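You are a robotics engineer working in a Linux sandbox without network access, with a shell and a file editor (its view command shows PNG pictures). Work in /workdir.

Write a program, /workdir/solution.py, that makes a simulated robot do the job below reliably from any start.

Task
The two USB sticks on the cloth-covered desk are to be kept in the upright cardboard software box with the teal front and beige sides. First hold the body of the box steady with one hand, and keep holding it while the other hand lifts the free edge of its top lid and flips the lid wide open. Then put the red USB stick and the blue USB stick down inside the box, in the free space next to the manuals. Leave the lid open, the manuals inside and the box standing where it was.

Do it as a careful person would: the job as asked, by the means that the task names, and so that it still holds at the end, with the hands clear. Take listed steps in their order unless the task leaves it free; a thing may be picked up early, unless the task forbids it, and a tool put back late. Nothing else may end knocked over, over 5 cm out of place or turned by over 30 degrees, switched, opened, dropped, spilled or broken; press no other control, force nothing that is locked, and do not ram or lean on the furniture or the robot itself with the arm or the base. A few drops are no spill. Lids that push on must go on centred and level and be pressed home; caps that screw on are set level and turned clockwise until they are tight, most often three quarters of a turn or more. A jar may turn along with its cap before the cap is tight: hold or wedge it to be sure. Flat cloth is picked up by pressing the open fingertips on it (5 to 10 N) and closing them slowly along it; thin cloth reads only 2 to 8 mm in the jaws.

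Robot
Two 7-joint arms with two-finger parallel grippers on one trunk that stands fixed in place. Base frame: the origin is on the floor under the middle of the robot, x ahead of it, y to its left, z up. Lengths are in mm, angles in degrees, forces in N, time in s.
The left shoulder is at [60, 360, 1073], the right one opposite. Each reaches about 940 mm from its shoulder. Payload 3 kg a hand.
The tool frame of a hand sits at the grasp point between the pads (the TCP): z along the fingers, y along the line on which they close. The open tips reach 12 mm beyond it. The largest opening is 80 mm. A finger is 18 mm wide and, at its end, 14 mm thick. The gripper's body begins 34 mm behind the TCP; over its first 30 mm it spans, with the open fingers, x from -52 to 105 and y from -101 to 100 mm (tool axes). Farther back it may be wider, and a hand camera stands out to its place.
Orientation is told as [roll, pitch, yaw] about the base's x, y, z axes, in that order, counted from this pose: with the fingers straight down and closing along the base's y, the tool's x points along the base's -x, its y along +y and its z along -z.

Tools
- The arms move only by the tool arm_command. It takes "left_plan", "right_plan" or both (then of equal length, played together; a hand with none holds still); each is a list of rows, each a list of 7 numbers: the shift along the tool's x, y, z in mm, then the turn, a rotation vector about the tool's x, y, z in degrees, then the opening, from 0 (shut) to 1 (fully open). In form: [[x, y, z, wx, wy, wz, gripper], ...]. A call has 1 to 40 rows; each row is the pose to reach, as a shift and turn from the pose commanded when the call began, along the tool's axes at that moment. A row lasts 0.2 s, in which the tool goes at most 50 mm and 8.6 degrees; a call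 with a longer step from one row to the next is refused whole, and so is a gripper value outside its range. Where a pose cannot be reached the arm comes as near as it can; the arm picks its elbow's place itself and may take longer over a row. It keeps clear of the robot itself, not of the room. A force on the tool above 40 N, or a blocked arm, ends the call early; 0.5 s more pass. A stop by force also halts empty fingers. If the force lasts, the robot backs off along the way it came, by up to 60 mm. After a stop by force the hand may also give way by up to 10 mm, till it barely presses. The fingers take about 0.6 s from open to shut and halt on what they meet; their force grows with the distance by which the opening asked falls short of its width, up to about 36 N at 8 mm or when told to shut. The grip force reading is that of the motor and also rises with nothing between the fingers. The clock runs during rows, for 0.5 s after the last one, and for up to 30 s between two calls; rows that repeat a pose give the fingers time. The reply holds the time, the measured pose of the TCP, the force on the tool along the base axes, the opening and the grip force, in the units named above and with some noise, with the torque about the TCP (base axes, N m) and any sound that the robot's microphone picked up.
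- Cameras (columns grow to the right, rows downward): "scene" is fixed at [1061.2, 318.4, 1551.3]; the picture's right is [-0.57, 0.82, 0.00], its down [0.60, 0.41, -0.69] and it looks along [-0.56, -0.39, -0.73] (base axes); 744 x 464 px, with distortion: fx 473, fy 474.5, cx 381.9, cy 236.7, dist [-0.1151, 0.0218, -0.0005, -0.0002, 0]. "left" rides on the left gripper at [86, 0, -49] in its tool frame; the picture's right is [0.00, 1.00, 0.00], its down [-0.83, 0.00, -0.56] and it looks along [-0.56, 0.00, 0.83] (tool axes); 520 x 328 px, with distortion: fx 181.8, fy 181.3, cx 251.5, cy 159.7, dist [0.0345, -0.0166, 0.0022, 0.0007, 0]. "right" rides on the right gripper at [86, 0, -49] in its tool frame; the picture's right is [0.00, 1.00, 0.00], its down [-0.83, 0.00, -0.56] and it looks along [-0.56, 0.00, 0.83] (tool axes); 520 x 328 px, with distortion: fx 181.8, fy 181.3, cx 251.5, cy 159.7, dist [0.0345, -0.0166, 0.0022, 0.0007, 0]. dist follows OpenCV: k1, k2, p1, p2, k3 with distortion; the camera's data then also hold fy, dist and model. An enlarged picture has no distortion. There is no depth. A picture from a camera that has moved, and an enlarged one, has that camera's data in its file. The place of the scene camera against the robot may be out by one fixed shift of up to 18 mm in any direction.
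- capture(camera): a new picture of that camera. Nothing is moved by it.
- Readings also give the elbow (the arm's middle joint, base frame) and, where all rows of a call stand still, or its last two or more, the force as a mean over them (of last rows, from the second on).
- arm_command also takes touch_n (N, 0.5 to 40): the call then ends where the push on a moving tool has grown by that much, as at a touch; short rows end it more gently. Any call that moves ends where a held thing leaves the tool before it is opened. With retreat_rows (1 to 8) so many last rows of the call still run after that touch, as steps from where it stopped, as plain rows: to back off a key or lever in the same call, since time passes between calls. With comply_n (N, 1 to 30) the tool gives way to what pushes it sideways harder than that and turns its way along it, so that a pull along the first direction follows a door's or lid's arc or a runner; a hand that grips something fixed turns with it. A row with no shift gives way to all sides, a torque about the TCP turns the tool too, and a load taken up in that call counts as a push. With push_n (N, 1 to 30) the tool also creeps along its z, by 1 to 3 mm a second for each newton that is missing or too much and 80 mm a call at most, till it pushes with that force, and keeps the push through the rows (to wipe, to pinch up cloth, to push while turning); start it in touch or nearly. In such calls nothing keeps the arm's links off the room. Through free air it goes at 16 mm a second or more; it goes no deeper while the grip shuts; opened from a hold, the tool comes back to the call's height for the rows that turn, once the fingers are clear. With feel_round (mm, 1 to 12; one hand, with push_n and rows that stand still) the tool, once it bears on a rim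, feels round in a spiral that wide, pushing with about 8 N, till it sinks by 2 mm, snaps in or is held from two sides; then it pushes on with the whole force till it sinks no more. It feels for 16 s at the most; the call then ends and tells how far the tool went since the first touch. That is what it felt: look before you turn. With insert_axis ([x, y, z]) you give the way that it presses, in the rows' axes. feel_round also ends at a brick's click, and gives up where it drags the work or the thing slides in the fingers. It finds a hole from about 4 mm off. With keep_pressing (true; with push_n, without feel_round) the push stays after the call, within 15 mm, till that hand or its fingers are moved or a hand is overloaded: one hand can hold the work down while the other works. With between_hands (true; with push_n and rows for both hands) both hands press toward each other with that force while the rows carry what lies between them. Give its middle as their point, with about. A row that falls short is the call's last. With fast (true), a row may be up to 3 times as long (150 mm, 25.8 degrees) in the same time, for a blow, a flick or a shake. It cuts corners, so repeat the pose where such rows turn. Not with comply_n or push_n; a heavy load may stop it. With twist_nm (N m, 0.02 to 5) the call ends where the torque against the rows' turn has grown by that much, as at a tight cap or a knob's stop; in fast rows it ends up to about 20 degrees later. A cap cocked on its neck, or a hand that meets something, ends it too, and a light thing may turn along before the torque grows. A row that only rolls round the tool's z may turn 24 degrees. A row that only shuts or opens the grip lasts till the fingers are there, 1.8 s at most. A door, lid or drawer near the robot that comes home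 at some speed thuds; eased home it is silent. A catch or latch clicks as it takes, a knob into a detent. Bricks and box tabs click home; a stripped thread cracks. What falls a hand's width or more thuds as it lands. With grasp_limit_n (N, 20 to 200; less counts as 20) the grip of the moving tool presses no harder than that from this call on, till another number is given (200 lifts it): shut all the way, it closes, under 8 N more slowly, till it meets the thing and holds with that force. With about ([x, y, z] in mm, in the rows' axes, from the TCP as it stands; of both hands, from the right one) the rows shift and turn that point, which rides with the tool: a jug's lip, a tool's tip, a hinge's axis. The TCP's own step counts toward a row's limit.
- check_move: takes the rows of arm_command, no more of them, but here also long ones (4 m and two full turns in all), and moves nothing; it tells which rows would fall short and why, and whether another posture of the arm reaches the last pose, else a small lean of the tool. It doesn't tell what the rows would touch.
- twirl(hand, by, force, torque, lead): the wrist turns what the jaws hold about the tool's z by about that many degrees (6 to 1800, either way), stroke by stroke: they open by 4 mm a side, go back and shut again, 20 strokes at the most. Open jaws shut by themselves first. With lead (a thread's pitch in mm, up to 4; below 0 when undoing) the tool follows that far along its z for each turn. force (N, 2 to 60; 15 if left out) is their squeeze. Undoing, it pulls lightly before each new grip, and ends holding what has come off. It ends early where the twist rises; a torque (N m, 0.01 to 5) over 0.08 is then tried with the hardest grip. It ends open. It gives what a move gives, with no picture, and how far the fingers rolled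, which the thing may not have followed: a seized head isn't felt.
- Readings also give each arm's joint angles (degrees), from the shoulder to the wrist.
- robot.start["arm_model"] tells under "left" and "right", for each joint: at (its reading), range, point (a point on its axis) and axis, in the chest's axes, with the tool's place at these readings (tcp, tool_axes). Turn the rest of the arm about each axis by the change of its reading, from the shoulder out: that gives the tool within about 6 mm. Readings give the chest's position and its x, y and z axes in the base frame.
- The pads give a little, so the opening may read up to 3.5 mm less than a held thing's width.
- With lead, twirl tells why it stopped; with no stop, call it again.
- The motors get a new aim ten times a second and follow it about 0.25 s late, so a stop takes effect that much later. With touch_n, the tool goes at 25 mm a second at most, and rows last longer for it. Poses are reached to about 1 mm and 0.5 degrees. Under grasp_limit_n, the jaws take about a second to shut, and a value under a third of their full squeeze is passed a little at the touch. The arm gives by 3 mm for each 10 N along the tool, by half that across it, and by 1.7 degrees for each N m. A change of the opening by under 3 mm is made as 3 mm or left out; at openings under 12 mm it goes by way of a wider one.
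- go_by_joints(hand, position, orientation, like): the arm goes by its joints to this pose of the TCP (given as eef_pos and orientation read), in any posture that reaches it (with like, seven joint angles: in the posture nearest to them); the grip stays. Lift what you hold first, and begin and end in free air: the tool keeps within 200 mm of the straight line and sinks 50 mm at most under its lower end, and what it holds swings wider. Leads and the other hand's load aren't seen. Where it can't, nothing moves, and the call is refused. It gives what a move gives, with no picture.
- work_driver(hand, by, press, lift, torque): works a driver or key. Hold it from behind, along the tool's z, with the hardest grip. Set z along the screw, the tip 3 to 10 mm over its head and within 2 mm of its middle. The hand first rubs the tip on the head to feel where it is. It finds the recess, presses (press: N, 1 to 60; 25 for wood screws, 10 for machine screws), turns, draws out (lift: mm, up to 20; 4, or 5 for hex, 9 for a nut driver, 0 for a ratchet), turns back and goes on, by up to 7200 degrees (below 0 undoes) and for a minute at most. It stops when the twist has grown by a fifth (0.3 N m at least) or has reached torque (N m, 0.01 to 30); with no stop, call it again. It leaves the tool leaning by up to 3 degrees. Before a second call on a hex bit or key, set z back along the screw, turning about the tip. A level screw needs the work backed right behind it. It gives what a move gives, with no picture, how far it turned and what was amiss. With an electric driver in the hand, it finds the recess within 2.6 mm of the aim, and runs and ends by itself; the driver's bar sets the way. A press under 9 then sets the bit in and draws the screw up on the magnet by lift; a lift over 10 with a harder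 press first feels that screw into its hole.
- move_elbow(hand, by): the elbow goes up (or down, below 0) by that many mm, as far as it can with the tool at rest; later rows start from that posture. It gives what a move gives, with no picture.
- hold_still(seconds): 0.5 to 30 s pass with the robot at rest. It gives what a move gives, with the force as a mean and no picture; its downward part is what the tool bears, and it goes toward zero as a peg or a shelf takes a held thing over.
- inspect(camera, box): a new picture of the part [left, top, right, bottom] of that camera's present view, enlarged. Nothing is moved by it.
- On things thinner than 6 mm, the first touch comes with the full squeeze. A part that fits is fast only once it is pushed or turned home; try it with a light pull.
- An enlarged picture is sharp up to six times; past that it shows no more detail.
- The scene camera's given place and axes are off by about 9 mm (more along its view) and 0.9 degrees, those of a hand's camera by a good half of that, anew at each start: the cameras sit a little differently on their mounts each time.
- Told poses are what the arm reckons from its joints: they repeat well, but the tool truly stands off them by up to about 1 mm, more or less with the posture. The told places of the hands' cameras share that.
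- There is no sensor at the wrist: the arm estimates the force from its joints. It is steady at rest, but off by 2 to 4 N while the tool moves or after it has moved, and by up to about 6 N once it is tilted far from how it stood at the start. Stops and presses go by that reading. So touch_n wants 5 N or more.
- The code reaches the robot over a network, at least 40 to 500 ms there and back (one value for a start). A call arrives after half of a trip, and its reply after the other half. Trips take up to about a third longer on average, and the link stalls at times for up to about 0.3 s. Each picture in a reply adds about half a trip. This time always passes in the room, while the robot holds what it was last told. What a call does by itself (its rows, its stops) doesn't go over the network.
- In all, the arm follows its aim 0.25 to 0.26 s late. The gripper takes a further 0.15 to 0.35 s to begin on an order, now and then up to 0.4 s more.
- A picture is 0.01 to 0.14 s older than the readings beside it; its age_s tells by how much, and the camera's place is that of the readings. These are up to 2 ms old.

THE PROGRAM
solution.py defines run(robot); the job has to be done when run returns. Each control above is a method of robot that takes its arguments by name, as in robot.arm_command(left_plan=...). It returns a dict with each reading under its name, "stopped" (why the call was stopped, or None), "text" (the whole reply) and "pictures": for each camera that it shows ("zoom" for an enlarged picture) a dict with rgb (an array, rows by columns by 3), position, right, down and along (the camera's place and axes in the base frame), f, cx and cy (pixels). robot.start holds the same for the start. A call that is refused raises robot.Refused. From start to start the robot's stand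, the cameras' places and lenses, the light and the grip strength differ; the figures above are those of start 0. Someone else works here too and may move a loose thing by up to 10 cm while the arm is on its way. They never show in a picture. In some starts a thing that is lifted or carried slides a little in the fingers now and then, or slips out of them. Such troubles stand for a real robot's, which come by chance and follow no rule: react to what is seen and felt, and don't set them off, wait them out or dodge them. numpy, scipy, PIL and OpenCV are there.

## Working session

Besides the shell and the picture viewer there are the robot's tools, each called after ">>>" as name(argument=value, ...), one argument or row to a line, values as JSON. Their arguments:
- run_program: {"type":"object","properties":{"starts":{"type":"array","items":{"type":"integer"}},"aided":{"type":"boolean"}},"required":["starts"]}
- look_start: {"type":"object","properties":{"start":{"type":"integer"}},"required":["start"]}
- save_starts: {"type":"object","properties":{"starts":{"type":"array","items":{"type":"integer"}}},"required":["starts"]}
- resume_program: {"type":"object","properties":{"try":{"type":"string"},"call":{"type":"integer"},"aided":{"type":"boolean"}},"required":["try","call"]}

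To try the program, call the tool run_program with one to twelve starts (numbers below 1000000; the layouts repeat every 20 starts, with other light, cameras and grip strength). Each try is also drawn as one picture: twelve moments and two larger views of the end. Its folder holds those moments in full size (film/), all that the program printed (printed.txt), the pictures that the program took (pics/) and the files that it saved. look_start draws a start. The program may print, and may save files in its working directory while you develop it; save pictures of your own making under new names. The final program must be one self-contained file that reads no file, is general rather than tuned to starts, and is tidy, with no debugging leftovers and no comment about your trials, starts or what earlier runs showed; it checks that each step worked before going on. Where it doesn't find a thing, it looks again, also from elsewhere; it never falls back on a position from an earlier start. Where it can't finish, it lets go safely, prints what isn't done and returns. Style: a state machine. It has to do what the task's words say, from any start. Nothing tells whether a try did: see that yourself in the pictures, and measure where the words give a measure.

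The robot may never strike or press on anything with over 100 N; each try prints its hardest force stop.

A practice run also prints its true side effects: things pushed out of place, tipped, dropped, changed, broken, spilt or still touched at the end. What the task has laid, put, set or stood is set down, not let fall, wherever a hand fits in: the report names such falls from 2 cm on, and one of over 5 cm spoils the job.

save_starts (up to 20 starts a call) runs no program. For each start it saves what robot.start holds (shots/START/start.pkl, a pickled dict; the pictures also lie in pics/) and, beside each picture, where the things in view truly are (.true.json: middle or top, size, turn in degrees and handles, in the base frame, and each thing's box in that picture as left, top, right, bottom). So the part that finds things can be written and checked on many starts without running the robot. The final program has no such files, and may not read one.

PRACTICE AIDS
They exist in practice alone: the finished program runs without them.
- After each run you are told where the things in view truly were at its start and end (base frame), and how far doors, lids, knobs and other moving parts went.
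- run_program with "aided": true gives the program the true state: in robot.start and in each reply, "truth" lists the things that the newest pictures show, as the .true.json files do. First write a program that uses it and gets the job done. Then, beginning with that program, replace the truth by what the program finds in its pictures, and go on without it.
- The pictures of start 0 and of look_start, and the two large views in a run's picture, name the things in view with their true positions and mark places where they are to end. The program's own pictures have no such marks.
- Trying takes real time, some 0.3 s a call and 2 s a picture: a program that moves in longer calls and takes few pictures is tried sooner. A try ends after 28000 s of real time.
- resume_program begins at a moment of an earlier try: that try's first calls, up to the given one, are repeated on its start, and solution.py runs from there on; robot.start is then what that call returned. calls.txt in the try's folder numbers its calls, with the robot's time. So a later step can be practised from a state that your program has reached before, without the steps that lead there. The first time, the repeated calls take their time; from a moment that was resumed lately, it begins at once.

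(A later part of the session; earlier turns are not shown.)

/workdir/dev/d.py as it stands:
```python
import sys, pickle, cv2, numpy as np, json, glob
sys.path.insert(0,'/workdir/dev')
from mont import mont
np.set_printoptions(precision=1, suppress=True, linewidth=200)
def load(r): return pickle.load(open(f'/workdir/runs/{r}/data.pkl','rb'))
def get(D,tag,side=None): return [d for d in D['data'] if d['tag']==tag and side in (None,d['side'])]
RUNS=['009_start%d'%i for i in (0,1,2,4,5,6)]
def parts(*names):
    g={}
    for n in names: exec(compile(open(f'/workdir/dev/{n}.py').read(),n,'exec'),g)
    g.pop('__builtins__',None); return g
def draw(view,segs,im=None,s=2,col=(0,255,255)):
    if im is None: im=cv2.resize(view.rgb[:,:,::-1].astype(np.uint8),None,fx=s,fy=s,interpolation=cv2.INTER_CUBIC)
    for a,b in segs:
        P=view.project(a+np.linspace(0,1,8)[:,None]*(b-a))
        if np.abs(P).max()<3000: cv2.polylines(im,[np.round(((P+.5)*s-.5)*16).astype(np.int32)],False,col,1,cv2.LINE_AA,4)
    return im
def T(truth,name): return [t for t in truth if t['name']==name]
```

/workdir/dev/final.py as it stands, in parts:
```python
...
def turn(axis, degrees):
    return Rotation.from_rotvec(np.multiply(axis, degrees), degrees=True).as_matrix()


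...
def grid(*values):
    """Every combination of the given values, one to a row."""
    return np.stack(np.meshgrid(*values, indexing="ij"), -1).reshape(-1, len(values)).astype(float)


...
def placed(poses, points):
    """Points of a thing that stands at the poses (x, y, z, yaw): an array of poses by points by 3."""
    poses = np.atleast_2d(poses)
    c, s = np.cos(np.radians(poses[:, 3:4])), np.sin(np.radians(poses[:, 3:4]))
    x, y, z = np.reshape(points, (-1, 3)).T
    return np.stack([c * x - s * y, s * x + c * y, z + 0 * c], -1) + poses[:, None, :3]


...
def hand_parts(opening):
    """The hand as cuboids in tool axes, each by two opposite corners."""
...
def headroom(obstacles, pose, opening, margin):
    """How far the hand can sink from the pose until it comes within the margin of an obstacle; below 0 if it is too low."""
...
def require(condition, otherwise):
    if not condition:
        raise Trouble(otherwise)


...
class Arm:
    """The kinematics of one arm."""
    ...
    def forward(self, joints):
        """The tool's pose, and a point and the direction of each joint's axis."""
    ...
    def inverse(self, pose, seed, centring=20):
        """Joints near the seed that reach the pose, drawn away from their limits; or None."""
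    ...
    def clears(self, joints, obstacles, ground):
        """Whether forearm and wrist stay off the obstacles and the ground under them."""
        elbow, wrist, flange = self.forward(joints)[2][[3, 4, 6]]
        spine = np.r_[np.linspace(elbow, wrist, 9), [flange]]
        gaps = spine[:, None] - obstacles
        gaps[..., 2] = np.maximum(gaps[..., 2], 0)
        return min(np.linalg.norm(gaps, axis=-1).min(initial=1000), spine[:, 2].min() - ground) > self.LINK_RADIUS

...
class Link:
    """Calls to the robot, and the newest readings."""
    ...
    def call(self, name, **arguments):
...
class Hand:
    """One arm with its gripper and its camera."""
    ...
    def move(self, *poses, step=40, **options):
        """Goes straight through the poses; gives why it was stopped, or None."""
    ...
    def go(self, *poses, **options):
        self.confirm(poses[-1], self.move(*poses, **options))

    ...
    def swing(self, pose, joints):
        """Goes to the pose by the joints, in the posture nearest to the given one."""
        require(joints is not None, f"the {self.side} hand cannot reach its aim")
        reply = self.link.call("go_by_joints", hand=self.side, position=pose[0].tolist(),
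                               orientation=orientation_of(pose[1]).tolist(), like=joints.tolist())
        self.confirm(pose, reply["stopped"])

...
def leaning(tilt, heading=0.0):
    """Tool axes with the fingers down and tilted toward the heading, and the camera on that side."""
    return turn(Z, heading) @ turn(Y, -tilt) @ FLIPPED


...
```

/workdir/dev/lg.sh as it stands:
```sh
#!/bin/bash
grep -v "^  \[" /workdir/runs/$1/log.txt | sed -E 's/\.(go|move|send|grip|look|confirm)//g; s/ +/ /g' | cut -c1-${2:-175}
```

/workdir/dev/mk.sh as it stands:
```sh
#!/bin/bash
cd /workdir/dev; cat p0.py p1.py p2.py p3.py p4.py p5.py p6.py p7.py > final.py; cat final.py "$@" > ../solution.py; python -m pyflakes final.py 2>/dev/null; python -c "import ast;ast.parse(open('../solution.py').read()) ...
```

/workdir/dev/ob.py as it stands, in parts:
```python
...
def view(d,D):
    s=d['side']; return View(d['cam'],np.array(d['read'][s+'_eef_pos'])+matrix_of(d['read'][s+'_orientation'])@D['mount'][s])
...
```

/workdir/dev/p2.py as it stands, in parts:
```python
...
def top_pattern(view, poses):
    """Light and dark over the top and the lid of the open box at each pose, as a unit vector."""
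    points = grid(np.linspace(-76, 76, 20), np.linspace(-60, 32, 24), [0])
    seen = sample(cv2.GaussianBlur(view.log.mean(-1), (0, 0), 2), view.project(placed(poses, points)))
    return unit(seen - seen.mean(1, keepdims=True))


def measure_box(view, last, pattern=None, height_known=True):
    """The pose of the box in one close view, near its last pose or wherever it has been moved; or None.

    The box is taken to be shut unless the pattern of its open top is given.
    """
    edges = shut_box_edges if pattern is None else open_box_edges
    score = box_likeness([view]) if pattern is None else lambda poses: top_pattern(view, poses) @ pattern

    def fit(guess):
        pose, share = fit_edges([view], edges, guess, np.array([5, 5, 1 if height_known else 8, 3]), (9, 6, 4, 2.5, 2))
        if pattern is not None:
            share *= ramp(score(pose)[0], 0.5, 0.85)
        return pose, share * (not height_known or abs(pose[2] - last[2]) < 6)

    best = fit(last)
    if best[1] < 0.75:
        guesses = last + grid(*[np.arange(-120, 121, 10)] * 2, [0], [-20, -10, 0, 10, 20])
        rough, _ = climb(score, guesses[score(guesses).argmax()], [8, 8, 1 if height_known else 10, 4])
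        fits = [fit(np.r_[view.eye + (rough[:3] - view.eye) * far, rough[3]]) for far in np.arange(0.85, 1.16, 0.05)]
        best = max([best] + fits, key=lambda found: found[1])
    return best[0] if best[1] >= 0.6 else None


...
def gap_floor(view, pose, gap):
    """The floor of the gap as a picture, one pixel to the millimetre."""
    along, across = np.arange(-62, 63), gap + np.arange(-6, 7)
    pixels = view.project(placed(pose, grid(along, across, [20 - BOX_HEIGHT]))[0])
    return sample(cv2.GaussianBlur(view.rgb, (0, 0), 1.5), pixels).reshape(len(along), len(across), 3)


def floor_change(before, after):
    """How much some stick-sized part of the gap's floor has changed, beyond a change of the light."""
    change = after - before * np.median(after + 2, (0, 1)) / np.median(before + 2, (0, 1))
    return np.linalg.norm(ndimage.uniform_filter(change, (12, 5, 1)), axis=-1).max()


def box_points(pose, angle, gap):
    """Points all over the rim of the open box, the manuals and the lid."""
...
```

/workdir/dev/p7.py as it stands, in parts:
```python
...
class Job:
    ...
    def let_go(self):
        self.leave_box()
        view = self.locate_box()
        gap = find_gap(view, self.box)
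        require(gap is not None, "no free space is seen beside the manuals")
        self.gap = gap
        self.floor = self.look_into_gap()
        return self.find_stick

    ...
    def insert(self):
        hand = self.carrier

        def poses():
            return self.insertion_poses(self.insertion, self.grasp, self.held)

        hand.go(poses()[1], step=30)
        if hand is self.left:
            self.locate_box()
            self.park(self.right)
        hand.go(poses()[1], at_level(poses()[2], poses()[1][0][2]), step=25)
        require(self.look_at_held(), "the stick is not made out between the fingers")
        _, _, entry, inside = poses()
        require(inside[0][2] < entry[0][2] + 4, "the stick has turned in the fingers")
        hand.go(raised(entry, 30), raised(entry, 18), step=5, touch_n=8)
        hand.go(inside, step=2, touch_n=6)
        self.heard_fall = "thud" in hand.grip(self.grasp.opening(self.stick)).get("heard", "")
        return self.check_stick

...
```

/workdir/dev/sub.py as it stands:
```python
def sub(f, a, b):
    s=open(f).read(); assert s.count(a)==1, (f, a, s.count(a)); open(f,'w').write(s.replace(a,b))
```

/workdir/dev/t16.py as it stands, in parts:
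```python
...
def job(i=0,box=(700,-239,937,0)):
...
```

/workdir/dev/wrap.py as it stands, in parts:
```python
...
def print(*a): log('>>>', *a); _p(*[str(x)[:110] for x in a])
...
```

View /workdir/dev/m.png

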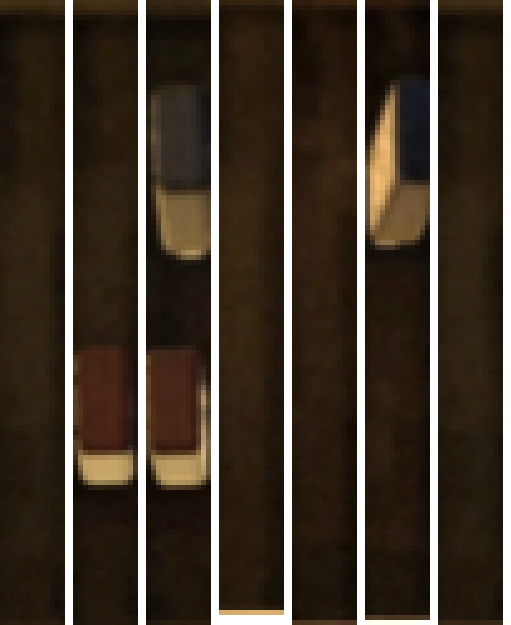

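```bash
cd /workdir/dev; python - <<'EOF'
from sub import sub
sub('p2.py','np.arange(-62, 63), gap','np.arange(-58, 59), gap')
sub('p2.py','''    """How much some stick-sized part of the gap's floor has changed, beyond a change of the light."""
    change = after - before * np.median(after + 2, (0, 1)) / np.median(before + 2, (0, 1))
    return np.linalg.norm(ndimage.uniform_filter(change, (12, 5, 1)), axis=-1).max()
''','''    """How much lighter, in any colour, some stick-sized part of the gap's floor has become."""
    light = np.median(after + 2) / np.median(before + 2)
    return ndimage.uniform_filter(after - light * ndimage.maximum_filter(before, (7, 7, 1)), (8, 5, 1)).max()
''')
sub('p7.py','''        self.gap = gap
''','''        self.pattern, self.gap = top_pattern(view, self.box)[0], gap
''')
sub('p7.py','''        hand.go(inside, step=2, touch_n=6)
''','''        stopped = hand.move(inside, step=2, touch_n=6)
        require(hand.point[2] < (entry[0][2] - 12 if stopped else inside[0][2] + 3), "the stick does not go into the gap")
''')
sub('p2.py','''        fits = [fit(np.r_[view.eye + (rough[:3] - view.eye) * far, rough[3]]) for far in np.arange(0.85, 1.16, 0.05)]
''','''        farther = (1, 0.98, 1.02) if height_known else np.arange(0.85, 1.16, 0.05)
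        fits = [fit(np.r_[view.eye + (rough[:3] - view.eye) * far, rough[3]]) for far in farther]
''')
EOF
./mk.sh wrap.py; python t25.py | grep "^     "
```

```text
1297 final.py
     [np.float64(0.0), 2.8, 4.8, 2.9, 2.9] 1.6
     [np.float64(0.0), 0.1, np.float64(0.0), np.float64(0.0), np.float64(0.0)] 1.9
     [np.float64(0.0), 2.9, 2.9, 2.9, 2.9] 2.0
     [np.float64(0.0), 4.1, np.float64(0.0), np.float64(0.0), np.float64(0.0)] 1.4
     [0.1, 2.9, np.float64(0.0), 0.1, 0.1] 1.8
     [2.9, 2.9, 2.9, 2.9, 2.9] 2.2
     [2.7, 0.1, 0.1, 0.1, 0.1] 2.0
```

>>> run_program(
  starts=[0,1,2,4],
  aided=true,
)

```text
start 0: the program ran to its end; ended at 285 s after 205 calls; force stops 0; side effects: none; picture: runs/014_start0/film.png
truly, at the start (base frame, mm): software box middle [700.0, -239.0, 868.0], turned 180.0 degrees; software box lid middle [700.0, -239.0, 937.0], turned to -0.0 degrees (shut 0.0, open 170.0); usb stick middle [865.0, 0.0, 755.0], turned -90.0 degrees; usb stick middle [625.0, 180.0, 755.0], turned -90.0 degrees; handbook cover middle [711.0, -220.0, 799.0], turned to -0.0 degrees (shut 0.0, open 175.0); handbook middle [710.0, -220.0, 787.0], turned -91.0 degrees; left mouse button middle [710.0, 74.0, 774.0], slid to -0.0 (shut 0.0, open 1.0)
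truly, at the end (base frame, mm): software box middle [700.0, -241.0, 868.0], turned -180.0 degrees; software box lid middle [700.0, -298.0, 945.0], turned to 164.6 degrees (shut 0.0, open 170.0); usb stick middle [945.0, -27.0, 755.0], turned -95.0 degrees; usb stick middle [675.0, -257.0, 831.0], turned 0.0 degrees; right mouse button middle [713.0, 44.0, 774.0], slid to -0.0 (shut 0.0, open 1.0); computer mouse middle [677.0, 55.0, 770.0], turned -84.0 degrees; left mouse button middle [710.0, 74.0, 774.0], slid to -0.0 (shut 0.0, open 1.0); manual middle [700.0, -224.0, 867.0], turned -180.0 degrees; mouse mat middle [663.0, 32.0, 751.0], turned -90.0 degrees; manual middle [700.0, -241.0, 867.0], turned -180.0 degrees; handbook cover middle [711.0, -220.0, 799.0], turned to -0.0 degrees (shut 0.0, open 175.0); handbook middle [710.0, -220.0, 787.0], turned -91.0 degrees; course book cover middle [710.0, -221.0, 775.0], turned to -0.0 degrees (shut 0.0, open 175.0); course book middle [710.0, -221.0, 762.0], turned -91.0 degrees; mouse cord middle [844.0, 108.0, 753.0]; keypad enter key middle [695.0, 247.0, 759.0], slid to -0.0 (shut 0.0, open 2.0)
truly, parts that move: software box lid turns from 0 (shut) to 170 (open) degrees: -0 at the start, -0 to 164.6 on the way, 164.6 at the end; handbook cover turns from 0 (shut) to 175 (open) degrees: -0 at the start, -0 to -0 on the way, -0 at the end; left mouse button slides from 0 (shut) to 1 (open) mm: -0 at the start, -0 to -0 on the way, -0 at the end; right mouse button slides from 0 (shut) to 1 (open) mm: -0 at the start, -0 to -0 on the way, -0 at the end; scroll wheel turns from 0 (shut) to 360 (open) degrees: -0 at the start, -0 to -0 on the way, -0 at the end; keypad enter key slides from 0 (shut) to 2 (open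) mm: -0 at the start, -0 to -0 on the way, -0 at the end; keypad dot key slides from 0 (shut) to 2 (open) mm: -0 at the start, -0 to -0 on the way, -0 at the end; keypad plus key slides from 0 (shut) to 2 (open) mm: -0 at the start, -0 to -0 on the way, -0 at the end
pick: the red stick is no longer where it was
pick: no grasp reaches the red stick
pick: no grasp reaches the red stick
pick: no grasp reaches the red stick
pick: no grasp reaches the red stick
pick: no grasp reaches the red stick
pick: no grasp reaches the red stick
pick: no grasp reaches the red stick
find_stick: given up
CHECK True 40.610924 []
Not done: put the red stick in the box
t 284.9

start 1: the program ran to its end; ended at 324 s after 250 calls; force stops 0; side effects: none; picture: runs/014_start1/film.png
truly, at the start (base frame, mm): software box middle [650.0, -289.0, 868.0], turned 180.0 degrees; software box lid middle [650.0, -289.0, 937.0], turned to -0.0 degrees (shut 0.0, open 170.0); usb stick middle [815.0, -50.0, 755.0], turned -90.0 degrees; usb stick middle [575.0, 130.0, 755.0], turned -90.0 degrees
truly, at the end (base frame, mm): software box middle [650.0, -291.0, 868.0], turned -179.0 degrees; software box lid middle [651.0, -348.0, 945.0], turned to 165.6 degrees (shut 0.0, open 170.0); usb stick middle [673.0, -307.0, 831.0], turned 1.0 degrees; usb stick middle [625.0, -308.0, 831.0], turned 1.0 degrees; right mouse button middle [663.0, -6.0, 774.0], slid to -0.0 (shut 0.0, open 1.0); computer mouse middle [627.0, 5.0, 770.0], turned -84.0 degrees; left mouse button middle [660.0, 24.0, 774.0], slid to -0.0 (shut 0.0, open 1.0); manual middle [650.0, -274.0, 867.0], turned -179.0 degrees; mouse mat middle [613.0, -18.0, 751.0], turned -90.0 degrees;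 manual middle [650.0, -291.0, 867.0], turned -179.0 degrees; handbook cover middle [661.0, -270.0, 799.0], turned to -0.0 degrees (shut 0.0, open 175.0); handbook middle [660.0, -270.0, 787.0], turned -91.0 degrees; course book cover middle [660.0, -271.0, 775.0], turned to -0.0 degrees (shut 0.0, open 175.0); course book middle [660.0, -271.0, 762.0], turned -91.0 degrees; mouse cord middle [794.0, 58.0, 753.0]; keypad enter key middle [645.0, 197.0, 759.0], slid to -0.0 (shut 0.0, open 2.0)
truly, parts that move: software box lid turns from 0 (shut) to 170 (open) degrees: -0 at the start, -0 to 165.6 on the way, 165.6 at the end; handbook cover turns from 0 (shut) to 175 (open) degrees: -0 at the start, -0 to -0 on the way, -0 at the end; course book cover turns from 0 (shut) to 175 (open) degrees: -0 at the start, -0 to -0 on the way, -0 at the end; right mouse button slides from 0 (shut) to 1 (open) mm: -0 at the start, -0 to -0 on the way, -0 at the end; scroll wheel turns from 0 (shut) to 360 (open) degrees: -0 at the start, -0 to -0 on the way, -0 at the end; left mouse button slides from 0 (shut) to 1 (open) mm: -0 at the start, -0 to -0 on the way, -0 at the end; keypad enter key slides from 0 (shut) to 2 (open) mm: -0 at the start, -0 to -0 on the way, -0 at the end; keypad dot key slides from 0 (shut) to 2 (open) mm: -0 at the start, -0 to -0 on the way, -0 at the end
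insert: the stick does not go into the gap
insert: the stick does not go into the gap
CHECK True 29.127329 []
pick: the blue stick is no longer where it was
CHECK True 28.696918 []
Done: the lid is open and both sticks are in the box.
t 324.1

start 2: the program ran to its end; ended at 198 s after 148 calls; force stops 0; side effects: stick is still touched; picture: runs/014_start2/film.png
truly, at the start (base frame, mm): software box middle [650.0, -239.0, 868.0], turned 180.0 degrees; software box lid middle [650.0, -239.0, 937.0], turned to -0.0 degrees (shut 0.0, open 170.0); usb stick middle [815.0, 0.0, 755.0], turned -90.0 degrees; usb stick middle [575.0, 180.0, 755.0], turned -90.0 degrees
truly, at the end (base frame, mm): software box middle [650.0, -241.0, 868.0], turned -179.0 degrees; software box lid middle [651.0, -297.0, 946.0], turned to 163.2 degrees (shut 0.0, open 170.0); usb stick middle [676.0, -263.0, 1113.0], turned -170.0 degrees; usb stick middle [575.0, 180.0, 755.0], turned -90.0 degrees; manual middle [650.0, -241.0, 867.0], turned -179.0 degrees; manual middle [650.0, -224.0, 867.0], turned -179.0 degrees; handbook cover middle [661.0, -220.0, 799.0], turned to -0.0 degrees (shut 0.0, open 175.0); handbook middle [660.0, -220.0, 787.0], turned -91.0 degrees; course book cover middle [660.0, -221.0, 775.0], turned to -0.0 degrees (shut 0.0, open 175.0); course book middle [660.0, -221.0, 762.0], turned -91.0 degrees; right mouse button middle [663.0, 44.0, 774.0], slid to -0.0 (shut 0.0, open 1.0); headphone plug middle [770.0, -545.0, 793.0], turned -90.0 degrees; studio speaker middle [1062.0, -234.0, 891.0], turned -90.0 degrees; lid release key middle [822.0, -518.0, 781.0], slid to -0.0 (shut 0.0, open 2.0); mouse mat middle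 [613.0, 32.0, 751.0], turned -90.0 degrees; computer mouse middle [627.0, 55.0, 770.0], turned -84.0 degrees
truly, parts that move: software box lid turns from 0 (shut) to 170 (open) degrees: -0 at the start, -0 to 163.2 on the way, 163.2 at the end; handbook cover turns from 0 (shut) to 175 (open) degrees: -0 at the start, -0 to -0 on the way, -0 at the end; right mouse button slides from 0 (shut) to 1 (open) mm: -0 at the start, -0 to -0 on the way, -0 at the end; scroll wheel turns from 0 (shut) to 360 (open) degrees: -0 at the start, -0 to -0 on the way, -0 at the end; left mouse button slides from 0 (shut) to 1 (open) mm: -0 at the start, -0 to -0 on the way, -0 at the end; keypad enter key slides from 0 (shut) to 2 (open) mm: -0 at the start, -0 to -0 on the way, -0 at the end; keypad dot key slides from 0 (shut) to 2 (open) mm: -0 at the start, -0 to -0 on the way, -0 at the end; keypad plus key slides from 0 (shut) to 2 (open) mm: -0 at the start, -0 to -0 on the way, -0 at the end
pick: the red stick is no longer where it was
insert: the stick does not go into the gap
carry: go_by_joints was refused: it found no way there; nothing moved
insert: the stick does not go into the gap
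insert: the stick has turned in the fingers
carry: go_by_joints was refused: it found no way there; nothing moved
carry: go_by_joints was refused: it found no way there; nothing moved
carry: go_by_joints was refused: it found no way there; nothing moved
carry: go_by_joints was refused: it found no way there; nothing moved
carry: given up
Not done: put the red stick in the box, put the blue stick in the box
t 196.4

start 4: the program ran to its end; ended at 280 s after 194 calls; force stops 0; side effects: none; picture: runs/014_start4/film.png
truly, at the start (base frame, mm): software box middle [650.0, -289.0, 868.0], turned 180.0 degrees; software box lid middle [650.0, -289.0, 937.0], turned to -0.0 degrees (shut 0.0, open 170.0); usb stick middle [815.0, -50.0, 755.0], turned -90.0 degrees; usb stick middle [575.0, 130.0, 755.0], turned -90.0 degrees
truly, at the end (base frame, mm): software box middle [650.0, -289.0, 868.0], turned 180.0 degrees; software box lid middle [650.0, -346.0, 945.0], turned to 164.4 degrees (shut 0.0, open 170.0); usb stick middle [674.0, -309.0, 831.0], turned -5.0 degrees; usb stick middle [624.0, -310.0, 831.0], turned -1.0 degrees; right mouse button middle [663.0, -6.0, 774.0], slid to -0.0 (shut 0.0, open 1.0); computer mouse middle [627.0, 5.0, 770.0], turned -84.0 degrees; left mouse button middle [660.0, 24.0, 774.0], slid to -0.0 (shut 0.0, open 1.0); manual middle [650.0, -273.0, 867.0], turned 180.0 degrees; mouse mat middle [613.0, -18.0, 751.0], turned -90.0 degrees; manual middle [650.0, -289.0, 867.0], turned 180.0 degrees; handbook cover middle [661.0, -270.0, 799.0], turned to -0.0 degrees (shut 0.0, open 175.0); handbook middle [660.0, -270.0, 787.0], turned -91.0 degrees; course book cover middle [660.0,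 -271.0, 775.0], turned to -0.0 degrees (shut 0.0, open 175.0); course book middle [660.0, -271.0, 762.0], turned -91.0 degrees; mouse cord middle [794.0, 59.0, 753.0]; keypad enter key middle [645.0, 197.0, 759.0], slid to -0.0 (shut 0.0, open 2.0)
truly, parts that move: software box lid turns from 0 (shut) to 170 (open) degrees: -0 at the start, -0 to 164.4 on the way, 164.4 at the end; handbook cover turns from 0 (shut) to 175 (open) degrees: -0 at the start, -0 to -0 on the way, -0 at the end; course book cover turns from 0 (shut) to 175 (open) degrees: -0 at the start, -0 to -0 on the way, -0 at the end; right mouse button slides from 0 (shut) to 1 (open) mm: -0 at the start, -0 to -0 on the way, -0 at the end; scroll wheel turns from 0 (shut) to 360 (open) degrees: -0 at the start, -0 to -0 on the way, -0 at the end; left mouse button slides from 0 (shut) to 1 (open) mm: -0 at the start, -0 to -0 on the way, -0 at the end; keypad enter key slides from 0 (shut) to 2 (open) mm: -0 at the start, -0 to -0 on the way, -0 at the end; keypad dot key slides from 0 (shut) to 2 (open) mm: -0 at the start, -0 to -0 on the way, -0 at the end
pick: the red stick is no longer where it was
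insert: the stick does not go into the gap
CHECK True 21.456678 []
carry: stopped in row 6 (left hand): the held thing left the tool; the commanded pose is now the measured one
CHECK True 31.396484 []
Done: the lid is open and both sticks are in the box.
t 280.2
```

```bash
cd /workdir/dev; for s in 1 2 4; do echo == $s; ./lg.sh 014_start$s 150 | grep -A100 "PLAN" | grep -v "scan\|search_stick\|CHECK_MOVE every\|measure_stick\|find_stick\|raised\|park\|locate_box\|travel" | head -42; done
```

```text
== 1
 PLAN Grasp(side='left', quarter=0, tilt=28, skew=8, roll=0) [ 33. 52. -2.2 57.6 -20.8 50.3 -129.3] 0.1s
t=88.1 pick ar l [800.1 -50.5 841.7] [ 0 28 -172] F [0 1 2] o 35.0 e [ 330 186 1133] 
t=91.0 pick ar l [799.3 -50.3 789.8] [ 0 28 -172] F [0 0 2] o 35.0 e [ 334 184 1096] 
t=92.8 pick ar l [798.3 -50.2 774. ] [ 0 28 -173] F [1 2 1] o 35.0 e [ 335 184 1085] 
t=96.2 pick ar l [797.9 -50.5 765.2] [ 0 28 -173] F [1 0 2] o 35.0 e [ 336 185 1077] STOP stopped in row 14 (left hand): the force on the tool changed
t=98.6 pick ar l [797.9 -50.5 765.3] [ 0 28 -173] F [1 0 2] o 18.0 e [ 335 185 1077] 
t=101.2 carry ar l [798.2 -48.6 994.5] [ 0 28 -173] F [2 0 0] o 18.0 e [ 312 202 1208] 
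 TRUE usb stick [816.0, -46.0, 985.0] -81.0 89
 measure_held (array([ 7.8, -0.2, 13.1]), np.float64(19.9)) 0.1s
t=107.3 insert ar l [ 670.1 -158.9 1002.6] [ -1 -70 -87] F [0 2 0] o 18.0 e [ 325 280 1246] 
 TRUE usb stick [670.0, -171.0, 986.0] 2.0 9
 measure_box [ 648.8 -292. 935.6 1.5] 0.0s
t=114.1 insert ar l [ 674.6 -299.1 1003.2] [ 0 -70 -88] F [ 0 2 -1] o 18.0 e [ 319 174 1145] 
 TRUE usb stick [674.0, -312.0, 987.0] 1.0 9
 measure_held (array([ 6.2, -0.2, 13.4]), np.float64(23.5)) 0.1s
t=116.1 insert ar l [ 674.4 -299.6 985.2] [ 0 -66 -89] F [1 1 1] o 18.0 e [ 316 168 1138] 
t=119.3 insert ar l [ 674.8 -299. 968.3] [ 0 -66 -89] F [1 1 2] o 18.0 e [ 318 167 1129] STOP stopped in row 13 (left hand): the force on the tool cha
>>> insert: the stick does not go into the gap
t=120.3 regain ar l [ 673.3 -298.9 995.3] [ 0 -66 -89] F [1 2 0] o 18.0 e [ 316 170 1145] 
 TRUE usb stick [674.0, -311.0, 978.0] 1.0 6
 measure_held (array([ 5.7, 0.1, 13.8]), np.float64(24.7)) 0.1s
t=126.2 insert ar l [ 671.1 -159.7 1002.9] [ 0 -66 -88] F [1 1 0] o 18.0 e [ 317 267 1252] 
 measure_box [ 648.4 -291.6 935. 1.6] 0.0s
t=132.6 insert ar l [ 673.5 -298.2 1002.1] [ 1 -65 -89] F [ 1 2 -1] o 18.0 e [ 313 169 1150] 
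 measure_held (array([ 6. , 0.1, 13.7]), np.float64(24.9)) 0.1s
t=134.7 insert ar l [ 673.3 -299. 984.6] [ -1 -65 -87] F [1 1 1] o 18.0 e [ 315 167 1140] 
t=137.8 insert ar l [ 673.5 -299.3 968.4] [ 0 -65 -89] F [1 2 2] o 18.0 e [ 316 165 1131] STOP stopped in row 12 (left hand): the force on the tool ch
>>> insert: the stick does not go into the gap
t=138.8 regain ar l [ 673.7 -299.1 994.4] [ 0 -65 -89] F [ 1 2 -1] o 18.0 e [ 314 168 1145] 
 measure_held (array([ 5.9, 0.3, 13.8]), np.float64(24.9)) 0.1s
t=144.7 insert ar l [ 669.4 -159.8 1002.1] [ 0 -65 -89] F [0 2 0] o 18.0 e [ 315 265 1254] 
 measure_box [ 648.7 -290.8 935.7 1.5] 0.0s
t=152.5 insert ar l [ 674.3 -297.8 1003.4] [ 0 -65 -88] F [ 1 1 -1] o 18.0 e [ 313 168 1150] 
 TRUE usb stick [675.0, -309.0, 987.0] 2.0 5
 measure_held (array([ 6. , 0.3, 13.6]), np.float64(24.9)) 0.1s
t=154.4 insert ar l [ 673.8 -298.5 985.3] [ 0 -65 -89] F [-1 2 0] o 18.0 e [ 314 167 1141] 
t=158.7 insert ar l [ 673.4 -297.5 949.7] [ -1 -65 -88] F [0 2 1] o 18.0 e [ 317 165 1123] 
t=161.1 insert ar l [ 673.5 -297.5 949.8] [ -1 -65 -88] F [0 2 1] o 35.0 e [ 317 165 1123] thud
t=162.3 check_stick ar l [ 673.7 -297.2 999.9] [ -1 -65 -88] F [ 0 1 -1] o 35.0 e [ 314 170 1150] 
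t=164.3 check_stick ar l [ 666.4 -63.3 1004.3] [ 0 -65 -89] F [0 1 1] o 35.0 e [ 296 315 1294] 
 TRUE usb stick [673.0, -307.0, 831.0] 1.0 10
 measure_box [ 649.1 -291.5 935.9 1.5] 0.0s
== 2
 PLAN Grasp(side='left', quarter=0, tilt=28, skew=8, roll=0) [ 30.8 44. -3.8 71.3 -20.2 43.8 -130.8] 0.2s
t=90.0 pick ar l [798.4 2.9 836.2] [ 0 28 -172] F [-1 1 3] o 35.4 e [ 327 199 1170] 
t=92.7 pick ar l [797.2 -0.1 787.1] [ 0 28 -172] F [0 0 3] o 35.4 e [ 335 195 1136] 
 TRUE usb stick [796.0, -52.0, 755.0] -100.0 90
>>> pick: the red stick is no longer where it was
 PLAN Grasp(side='left', quarter=0, tilt=12, skew=0, roll=-10) [ 16.3 53.2 22.7 55.1 -14.7 59.6 -154.4] 0.5s
t=118.1 pick ar l [780. -46.9 840. ] [ 10 12 173] F [-2 -1 3] o 35.4 e [ 348 224 1145] 
t=120.8 pick ar l [778.1 -49.8 791.2] [ 10 12 172] F [2 0 2] o 35.4 e [ 352 220 1112] 
t=122.4 pick ar l [778. -49.8 778.6] [ 10 12 172] F [ 1 -1 3] o 35.4 e [ 353 218 1102] 
t=126.0 pick ar l [777.7 -49.9 769.1] [ 10 12 172] F [-1 -1 2] o 35.4 e [ 353 217 1094] STOP stopped in row 15 (left hand): the force on the tool chan
t=128.6 pick ar l [777.6 -50.6 769.2] [ 10 12 172] F [-1 -2 2] o 18.0 e [ 353 218 1093] 
t=131.1 carry ar l [777.1 -49.9 998.2] [ 10 12 172] F [ 0 -2 2] o 18.0 e [ 331 234 1205] 
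 TRUE usb stick [796.0, -55.0, 984.0] -99.0 90
 measure_held (array([ 5.7, 0. , 19.2]), np.float64(12.2)) 1.8s
t=138.6 insert ar l [ 671.7 -101.7 1003.2] [ -1 -78 -88] F [-2 -2 5] o 18.0 e [ 327 324 1258] 
 TRUE usb stick [672.0, -116.0, 984.0] -9.0 1
 measure_box [ 649.5 -241.9 939.1 1. ] 0.0s
t=146.1 insert ar l [ 675.5 -240.7 1003.9] [ -1 -78 -88] F [-1 0 6] o 18.0 e [ 337 231 1189] 
 TRUE usb stick [675.0, -254.0, 984.0] -9.0 2
 measure_held (array([10.5, -0.9, 14.2]), np.float64(6.7)) 1.9s
t=150.5 insert ar l [ 674.6 -247. 990.1] [ -1 -83 -88] F [-1 -2 5] o 18.0 e [ 346 233 1168] 
t=152.8 insert ar l [ 674.6 -247. 981.4] [ 1 -84 -90] F [-1 -2 7] o 18.0 e [ 347 233 1162] STOP stopped in row 9 (left hand): the force on the tool ch
>>> insert: the stick does not go into the gap
t=153.6 regain ar l [ 674.7 -247.1 998.5] [ 1 -83 -90] F [-2 -2 5] o 18.0 e [ 344 234 1173] 
 TRUE usb stick [674.0, -263.0, 980.0] -9.0 5
 measure_held (array([ 0.1, -0.6, 19.2]), np.float64(-21.8)) 2.2s
 CHECK_MOVE left hand would fall short: row 6, 7, 8, 9, 10 (row 6: joint 2, 7 at its end (1 is at the shoulder); short by 18.0 mm and 13.0 degrees; an
>>> carry: go_by_joints was refused: it found no way there; nothing moved
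 TRUE usb stick [674.0, -262.0, 1081.0] -9.0 5
 measure_held (array([10.7, -0.8, 14.4]), np.float64(7.9)) 2.0s
t=163.5 insert ar l [ 673.6 -106.4 1006.2] [ 1 -82 -90] F [-1 -4 5] o 18.0 e [ 335 331 1246] 
 TRUE usb stick [673.0, -121.0, 988.0] -9.0 4
 measure_box [ 649.2 -242.1 939.1 0.9] 0.0s
t=170.6 insert ar l [ 675.3 -246.5 1007. ] [ 1 -82 -90] F [-3 -1 5] o 18.0 e [ 342 234 1179] 
 TRUE usb stick [674.0, -262.0, 989.0] -8.0 4
 measure_held (array([10.8, -0.8, 14.5]), np.float64(7.7)) 1.8s
t=173.9 insert ar l [ 675.4 -246.4 990.6] [ 0 -82 -90] F [-1 -2 5] o 18.0 e [ 345 232 1170] 
t=176.0 insert ar l [ 675.3 -246.5 981.8] [ 0 -83 -89] F [ 0 -1 8] o 18.0 e [ 347 233 1163] STOP stopped in row 8 (left hand): the force on the tool c
>>> insert: the stick does not go into the gap
t=176.8 regain ar l [ 675.3 -246.4 997.7] [ -3 -82 -86] F [-1 -2 5] o 18.0 e [ 344 233 1173] 
 measure_held (array([ 2.4, -0.6, 15.9]), np.float64(-5.2)) 1.6s
t=187.4 insert ar l [ 672.3 -103.7 998.8] [-4 85 88] F [-1 -1 6] o 18.0 e [ 332 320 1249] 
== 4
 PLAN Grasp(side='left', quarter=0, tilt=28, skew=8, roll=0) [ 33.4 51.1 -2.7 59.1 -20.6 49.7 -129.2] 0.1s
t=86.4 pick ar l [796.2 -49.5 836.1] [ 0 28 -172] F [-2 -1 1] o 36.0 e [ 330 187 1136] 
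t=89.1 pick ar l [797.5 -51. 790.1] [ 0 28 -172] F [-2 -2 -1] o 36.0 e [ 335 185 1098] 
 TRUE usb stick [788.0, -104.0, 755.0] -92.0 90
>>> pick: the red stick is no longer where it was
 PLAN Grasp(side='left', quarter=0, tilt=20, skew=-16, roll=-10) [ 19.1 54.3 24.3 56.9 -19.1 50.2 -156.3] 1.5s
t=117.2 pick ar l [ 769.7 -104.4 838.2] [ 11 20 166] F [-1 1 1] o 36.0 e [ 342 206 1131] 
t=119.8 pick ar l [ 770.1 -104.3 794.4] [ 11 20 166] F [-1 0 -1] o 36.0 e [ 345 203 1099] 
t=121.2 pick ar l [ 771. -104.6 780.3] [ 11 20 166] F [-1 0 0] o 36.0 e [ 345 200 1084] 
t=124.4 pick ar l [ 770.1 -104.7 769.6] [ 11 20 166] F [-1 0 1] o 36.0 e [ 344 199 1075] STOP stopped in row 13 (left hand): the force on the tool cha
t=127.0 pick ar l [ 770.2 -104.7 769.8] [ 11 20 166] F [-1 0 1] o 18.2 e [ 344 199 1075] 
t=129.6 carry ar l [ 769.5 -105.3 995.4] [ 11 20 166] F [-2 1 0] o 18.2 e [ 326 218 1199] 
 TRUE usb stick [786.0, -111.0, 981.0] -106.0 90
 measure_held (array([ 5.5, -0.6, 17. ]), np.float64(14.7)) 1.9s
t=137.4 insert ar l [ 675. -152. 1001.2] [ -1 -75 -89] F [-6 2 -1] o 18.2 e [ 341 301 1229] 
 TRUE usb stick [675.0, -168.0, 985.0] -10.0 5
 measure_box [ 648.4 -289.6 935.7 -0.3] 0.0s
t=144.8 insert ar l [ 675.1 -291.9 1000.4] [ 1 -76 -91] F [-6 2 -1] o 18.0 e [ 330 189 1141] 
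 TRUE usb stick [675.0, -308.0, 985.0] -10.0 5
 measure_held (array([ 5.6, -0.6, 16.8]), np.float64(16.3)) 2.1s
t=148.4 insert ar l [ 673.6 -293.5 984.8] [ 0 -74 -90] F [-6 2 -1] o 18.0 e [ 329 185 1135] 
t=151.6 insert ar l [ 673.5 -293.3 967.3] [ 0 -74 -91] F [-6 4 1] o 18.0 e [ 330 184 1125] STOP stopped in row 13 (left hand): the force on the tool c
>>> insert: the stick does not go into the gap
t=152.6 regain ar l [ 673.4 -293.3 995.4] [ 0 -73 -90] F [-7 2 -2] o 18.0 e [ 328 186 1141] 
 TRUE usb stick [674.0, -309.0, 979.0] -10.0 4
 measure_held (array([ 5. , -0.4, 17.2]), np.float64(16.8)) 0.1s
t=158.2 insert ar l [ 675.1 -153.5 1001.6] [ 0 -73 -90] F [-5 2 -1] o 18.0 e [ 336 294 1234] 
 measure_box [ 648.8 -289.8 935.3 -0.3] 0.0s
t=165.6 insert ar l [ 674.7 -291.6 1001.2] [ 0 -73 -90] F [-5 2 -1] o 18.0 e [ 327 186 1145] 
 measure_held (array([ 4.5, -0.2, 18.6]), np.float64(17.4)) 0.1s
t=167.4 insert ar l [ 673.4 -292.2 983.5] [ 0 -73 -90] F [-6 1 -1] o 18.0 e [ 328 184 1137] 
t=171.6 insert ar l [ 673.9 -291.6 947.7] [ 0 -73 -90] F [-5 3 -1] o 18.0 e [ 330 181 1117] 
t=174.2 insert ar l [ 674. -291.5 947.7] [ 0 -73 -90] F [-5 3 -1] o 36.0 e [ 330 181 1117] thud
t=176.2 check_stick ar l [ 673.8 -291.7 1000.9] [ 0 -73 -90] F [-5 1 -1] o 36.0 e [ 327 187 1146] 
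t=178.7 check_stick ar l [ 675.2 -57.8 1000.9] [ 0 -73 -90] F [-6 2 -1] o 36.0 e [ 320 346 1270] 
 TRUE usb stick [674.0, -309.0, 831.0] -5.0 0
 measure_box [ 648.6 -289.8 935.6 -0.2] 0.0s
 floor_change 21.456678 0.0s
>>> CHECK True 21.456678 []
 PLAN Grasp(side='left', quarter=0, tilt=28, skew=0, roll=0) [ 71. -1.9 -47.2 139.9 -39.3 19.5 -121.5] 0.1s
t=204.2 pick ar l [557.8 129.1 835.8] [ 0 28 -180] F [-2 -1 0] o 36.0 e [ 270 368 1323] 
t=206.8 pick ar l [557.3 129.6 791. ] [ 0 28 -180] F [-2 -2 1] o 36.0 e [ 301 373 1293] 
```

```bash
cd /workdir/dev; ./lg.sh 014_start1 150 | grep -B7 -A3 "blue stick is no longer"; ./lg.sh 014_start4 150 | grep -A22 "held thing left" | grep -v "scan\|CHECK_M" | head -24; cat > t26.py <<'EOF'
from t16 import *
j=job(); a=j.left.arm
print(a.low,a.high,a.pivots,a.tcp)
for q4 in (-10,0,5,10,15,20,25,30,40):
    q=a.rest.copy(); q[3]=q4; p,A,P,H=a.forward(q); print(q4,np.linalg.norm(P[5]-P[0]).round(1),np.linalg.norm(p-207*A[:,2]-a.pivots[0]).round(1),(p-P[5])@A,(p-P[6])@A)
EOF
python t26.py
```

```text
 CHECK_MOVE every row is in reach
t=203.4 pick.travel ar l [560. 130.2 996.1] [ 0 28 -180] F [1 3 0] o 35.0 e [ 127 322 1390] 
t=210.4 pick ar l [560.2 129.6 836.2] [ 0 28 -180] F [0 1 2] o 35.0 e [ 272 374 1321] 
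 measure_stick (([569.1, 129.7, 755.5, 0.1]), f32(1.0)) 0.0s
t=213.1 pick ar l [558.8 130.2 789.8] [ 0 28 -180] F [1 1 1] o 35.0 e [ 303 378 1291] 
 TRUE usb stick [546.0, 222.0, 755.0] -94.0 90
 measure_stick (([569.1, 129.7, 755.5, 0.1]), f32(0.0)) 0.0s
>>> pick: the blue stick is no longer where it was
t=215.8 find_stick.scan.travel ar l [559.6 130.1 995.9] [ 0 28 -180] F [ 1 0 -1] o 35.0 e [ 127 322 1390] 
 CHECK_MOVE every row is in reach
t=217.4 find_stick.scan.travel ar l [540.6 199.8 996. ] [ 0 25 156] F [1 1 1] o 35.0 e [ 88 325 1396] 
t=219.7 carry.travel ar l [581.5 63.3 997.5] [ 17 -2 -151] F [-2 1 0] o 0.0 e [ 201 357 1367] STOP stopped in row 6 (left hand): the held thing left t
>>> carry: stopped in row 6 (left hand): the held thing left the tool; the commanded pose is now the measured one
 TRUE usb stick [573.0, 87.0, 758.0] -119.0 90
 search_stick [(2.07, [578, 83, 755, 151], False), (2.06, [578, 83, 755, 151], False), (1.67, [574, 76, 762, 152], True)] 0.1s
 measure_stick (([576. , 81.7, 762.2, 151.6]), f32(1.0)) 0.0s
 measure_stick (([577.2, 84.3, 763.8, 151.7]), f32(0.5595453)) 0.1s
t=227.5 find_stick ar l [557.9 134.7 995.3] [ 0 25 150] F [-2 -1 0] o 0.0 e [ 120 316 1391] 
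 measure_stick (([576.3, 82.9, 756.6, -28.4]), f32(1.0)) 0.1s
 measure_stick (([574.5, 79.5, 755.3, -28.4]), f32(0.57547504)) 0.1s
 raised_points 432 2.4s
 PLAN Grasp(side='left', quarter=0, tilt=28, skew=0, roll=0) [ -9.3 3.1 36.7 138.7 -6.4 10.8 -175.4] 0.1s
t=231.6 pick.travel ar l [567.7 87.3 996. ] [ 0 28 152] F [-2 0 0] o 0.0 e [ 156 335 1384] 
t=238.5 pick ar l [568. 87.8 836.3] [ 0 28 152] F [-3 -1 0] o 35.0 e [ 272 295 1313] 
 measure_stick (([577.8, 82.5, 761.6, -28.5]), f32(1.0)) 0.1s
t=240.9 pick ar l [569.3 87.3 796.9] [ 0 28 151] F [-2 -1 1] o 35.0 e [ 302 306 1285] 
 measure_stick (([578.4, 82.3, 760.8, -28.5]), f32(1.0)) 0.1s
t=242.3 pick ar l [569.4 86.7 782.6] [ 0 28 151] F [-2 -1 1] o 35.0 e [ 312 310 1275] 
t=246.7 pick ar l [568.8 87.1 767.7] [ 0 28 151] F [-2 0 2] o 35.0 e [ 320 311 1265] STOP stopped in row 19 (left hand): the force on the tool changed
[-164.  -99. -164.    6. -164.  -33. -209.] [164.  99. 164. 174. 164. 179. 119.] [[  60.   360.1 1073.2]
 [  60.   360.1 1073.2]
 [  87.9  350.9 1387.8]
 [ 163.6  319.1 1380.2]
 [ 524.5  168.2 1414.8]
 [ 524.5  168.2 1414.8]
 [ 605.9  134.7 1307.9]] [ 606.2  135.1 1207.9]
-10 683.0 769.5 [-81.3 -33.8 206.9] [ -0.1  -0.1 100. ]
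0 700.0 787.5 [-81.3 -33.8 206.9] [ -0.1  -0.1 100. ]
5 706.5 794.3 [-81.3 -33.8 206.9] [ -0.1  -0.1 100. ]
10 711.7 799.7 [-81.3 -33.8 206.9] [ -0.1  -0.1 100. ]
15 715.6 803.7 [-81.3 -33.8 206.9] [ -0.1  -0.1 100. ]
20 718.1 806.1 [-81.3 -33.8 206.9] [ -0.1  -0.1 100. ]
25 719.3 807.1 [-81.3 -33.8 206.9] [ -0.1  -0.1 100. ]
30 719.1 806.6 [-81.3 -33.8 206.9] [ -0.1  -0.1 100. ]
40 714.6 801.2 [-81.3 -33.8 206.9] [ -0.1  -0.1 100. ]
```

```bash
cd /workdir/dev; cat > t27.py <<'EOF'
from t16 import *
j=job()
def wrist(arm,p,A):
    v=p-207*A[:,2]-arm.pivots[0]; par=v@A[:,2]; return np.hypot(par,np.linalg.norm(v-par*A[:,2])-88)
corners=np.array([[ [c[i,0],c[k,1],c[l,2]] for i in (0,1) for k in (0,1) for l in (0,1)] for c in hand_parts(80)])
for side,y in (('right',-27),('left',0)):
  arm=getattr(j,side).arm; out=[]
  for head,tilt,roll in product(range(-75,76,15),range(30,75,5),range(-30,31,5)):
    A=turn(Z,head)@turn(X,roll)@leaning(tilt)
    tips=grid([-9,9],[-54,-40,40,54],[12])@A.T; c=tips[tips[:,2].argmin()]
    low=(np.delete(corners,[0,3],0).reshape(-1,3)@A.T)[:,2].min()-c[2]
    if low<-6 or roll==0: continue
    xs=np.arange(850,950); w=[wrist(arm,np.array([x,y,760])-c,A) for x in xs]; ok=np.array(w)<718
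    if ok.any(): out.append((xs[ok].max(),head,tilt,roll,round(low),c))
  out.sort(key=lambda o:-o[0])
  for x,head,tilt,roll,low,c in out[:14]:
    A=turn(Z,head)@turn(X,roll)@leaning(tilt); pose=(np.array([x,y,760])-c,A)
    qs=[arm.inverse(pose,s) for s in [(0,70,0,30,0,90,k) for k in (-150,-60,30)]+Arm.SEEDS]; qs=[q for q in qs if q is not None]
    obs=np.r_[j.obstacles,box_points(j.box,163,-17.7)]
    print(side,x,head,tilt,roll,low,len(qs),qs and qs[0].round(),[arm.clears(q,obs,750) for q in qs][:3],round(headroom(obs,pose,80,3)))
EOF
python t27.py; ./lg.sh 014_start0 | grep -n -B3 -A1 "no longer"; grep -n "" ../runs/014_start0/calls.txt | sed -n 62,76p | cut -c1-110
```

```text
right 918 -15 55 -5 -2 7 [  30.   89.  -28.   32.  -35.   28. -102.] [np.False_, np.False_, np.False_] -6
right 918 -15 60 -10 -5 6 [ 31.  90. -31.  31. -42.  31. -98.] [np.False_, np.False_, np.False_] -7
right 918 45 60 10 -5 4 [ 18.  91.  22.  29.  53.  19. 103.] [np.False_, np.False_, np.False_] -107
right 918 45 60 15 -1 5 [ 18.  92.  19.  25.  55.  24. 108.] [np.False_, np.False_, np.False_] -108
right 917 0 60 -15 -1 6 [  29.   92.  -36.   31.  -36.   16. -112.] [np.False_, np.False_, np.False_] -7
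right 917 0 60 -10 -5 6 [  28.   93.  -37.   31.  -32.   13. -110.] [np.False_, np.False_, np.False_] -14
right 917 60 55 5 -2 6 [17. 89. 12. 29. 54. 35. 97.] [np.False_, np.False_, np.False_] -77
right 916 0 60 -20 -5 5 [  29.   91.  -34.   31.  -41.   20. -113.] [np.False_, np.False_, np.False_] 2
right 916 45 55 5 -2 4 [ 21.  91.  12.  28.  50.  19. 111.] [np.False_, np.False_, np.False_] -82
right 916 45 55 10 1 0 [] [] -83
right 916 45 60 20 -5 5 [ 17.  89.  17.  29.  61.  26. 108.] [np.False_, np.False_, np.False_] -110
right 916 60 60 10 -5 5 [15. 88. 16. 30. 59. 37. 94.] [np.False_, np.False_, np.False_] -98
right 915 0 55 -10 1 6 [  27.   91.  -29.   32.  -29.   16. -121.] [np.False_, np.False_, np.False_] -3
right 915 0 55 -5 -2 6 [  26.   91.  -28.   32.  -26.   13. -120.] [np.False_, np.False_, np.False_] -10
left 907 -60 55 -5 -2 6 [19. 89. 13. 29. 53. 33. 99.] [np.True_, np.True_, np.True_] 26
left 907 -60 60 -10 -5 5 [16. 90. 19. 29. 55. 35. 96.] [np.True_, np.True_, np.True_] 26
left 907 0 60 10 -5 6 [  31.   92.  -36.   31.  -34.   15. -108.] [np.True_, np.True_, np.True_] 41
left 907 0 60 15 -1 6 [  31.   92.  -37.   30.  -35.   18. -111.] [np.True_, np.True_, np.True_] 47
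left 906 -45 60 -15 -1 5 [ 23.  93.  10.  23.  65.  24. 109.] [np.True_, np.True_, np.True_] 47
left 906 -45 60 -10 -5 5 [ 20.  92.  23.  27.  50.  17. 106.] [np.True_, np.True_, np.True_] 38
left 906 15 55 5 -2 7 [  32.   89.  -27.   32.  -36.   30. -101.] [np.True_, np.True_, np.True_] 27
left 906 15 60 10 -5 7 [ 34.  90. -31.  31. -41.  33. -97.] [np.True_, np.True_, np.True_] -2
left 905 -45 60 -20 -5 5 [ 21.  91.  14.  26.  64.  26. 111.] [np.True_, np.True_, np.True_] 57
left 905 0 55 5 -2 6 [  29.   91.  -29.   32.  -28.   14. -117.] [np.True_, np.True_, np.True_] 55
left 905 0 60 20 -5 5 [  32.   91.  -33.   31.  -43.   22. -112.] [np.True_, np.True_, np.True_] 52
left 904 -45 55 -10 1 0 [] [] 54
left 904 -45 55 -5 -2 1 [ 26.  92.   5.  25.  56.  19. 114.] [np.True_] 44
left 904 0 55 10 1 6 [  29.   90.  -27.   32.  -34.   18. -117.] [np.True_, np.True_, np.True_] 59
68-t=104.9 pick ar l [847.9 -0.6 790.4] [ 0 28 172] F [-1 1 1] o 35.0 e [ 365 245 1060] 
69- TRUE usb stick [945.0, -27.0, 755.0] -95.0 90
70- measure_stick (([858.6, -1. , 755.3, -0.3]), f32(0.0)) 0.0s
71:>>> pick: the red stick is no longer where it was
72-t=108.0 find_stick.scan.travel ar l [848.6 -0.2 994. ] [ 0 28 172] F [0 1 0] o 35.0 e [ 353 260 1177] 
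62:62 104.9 s arm_command
63:63 105.2 s inspect
64:64 108.0 s arm_command
65:65 108.3 s check_move
66:66 109.8 s arm_command
67:67 110.8 s arm_command
68:68 111.1 s capture
69:69 112.8 s arm_command
70:70 113.1 s capture
71:71 114.6 s arm_command
72:72 115.0 s capture
73:73 115.5 s inspect
74:74 116.2 s inspect
75:75 116.8 s check_move
76:76 118.2 s arm_command
```

```bash
cd /workdir/dev; cat > x2.py <<'EOF'
def run(robot):
    np.set_printoptions(precision=1, suppress=True, linewidth=250)
    link = Link(robot); h = Hand(link, 'left')
    def truth():
        rep = link.call('capture', camera='scene')
        t = max([t for t in rep['truth'] if t['name'] == 'usb stick'], key=lambda t: t['centre'][0])
        return np.r_[t['centre'], t['yaw'] + 90], t['tilt']
    s, _ = truth()
    first = True
    for tilt, roll, inset, move, n in ((55, 10, 0, (30, 0), 6), (55, 10, -6, (0, -30), 6), (55, 10, -6, (0, 30), 6), (55, 10, -20, (-30, 0), 6), (55, 10, -6, (30, -10), 6), (55, 10, -23, (-30, 10), 6), (55, 10, -16, (25, -25), 6), (55, 10, -16, (-25, 25), 6)):
        A = turn(X, roll) @ leaning(tilt)
        tips = grid([-9, 9], [-54, -40, 40, 54], [12]) @ A.T; c = tips[tips[:, 2].argmin()]
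        for k in range(2):
            p = placed(s, [inset, 0, 5])[0, 0] - c
            if first:
                pose = (p + 230 * Z - 60 * X, A); h.swing(pose, h.arm.inverse(pose, (20, 60, -10, 60, -30, 40, -115))); first = False
            h.move((p + 14 * Z, A), step=20, touch_n=10)
            s2, _ = truth()
            if np.abs(s2 - s).max() < 3: break
            print('moved', s2); s = s2; h.move((h.point + 30 * Z, A))
        st = h.move((p - 8 * Z, A), step=1, touch_n=n); p1 = h.point; f1 = link.readings['left_contact_force']
        st2 = h.move((p1 + [*move, 0], A), step=3); f2 = link.readings['left_contact_force']; d = h.point - p1
        h.move((h.point + 25 * Z, A), step=8)
        s2, tl = truth()
        print(inset, move, 'touch', p1 - p, bool(st), f1, 'drag', d, f2, st2, '->', s2 - s, tl); s = s2
EOF
./mk.sh x2.py
```

```text
1297 final.py
```

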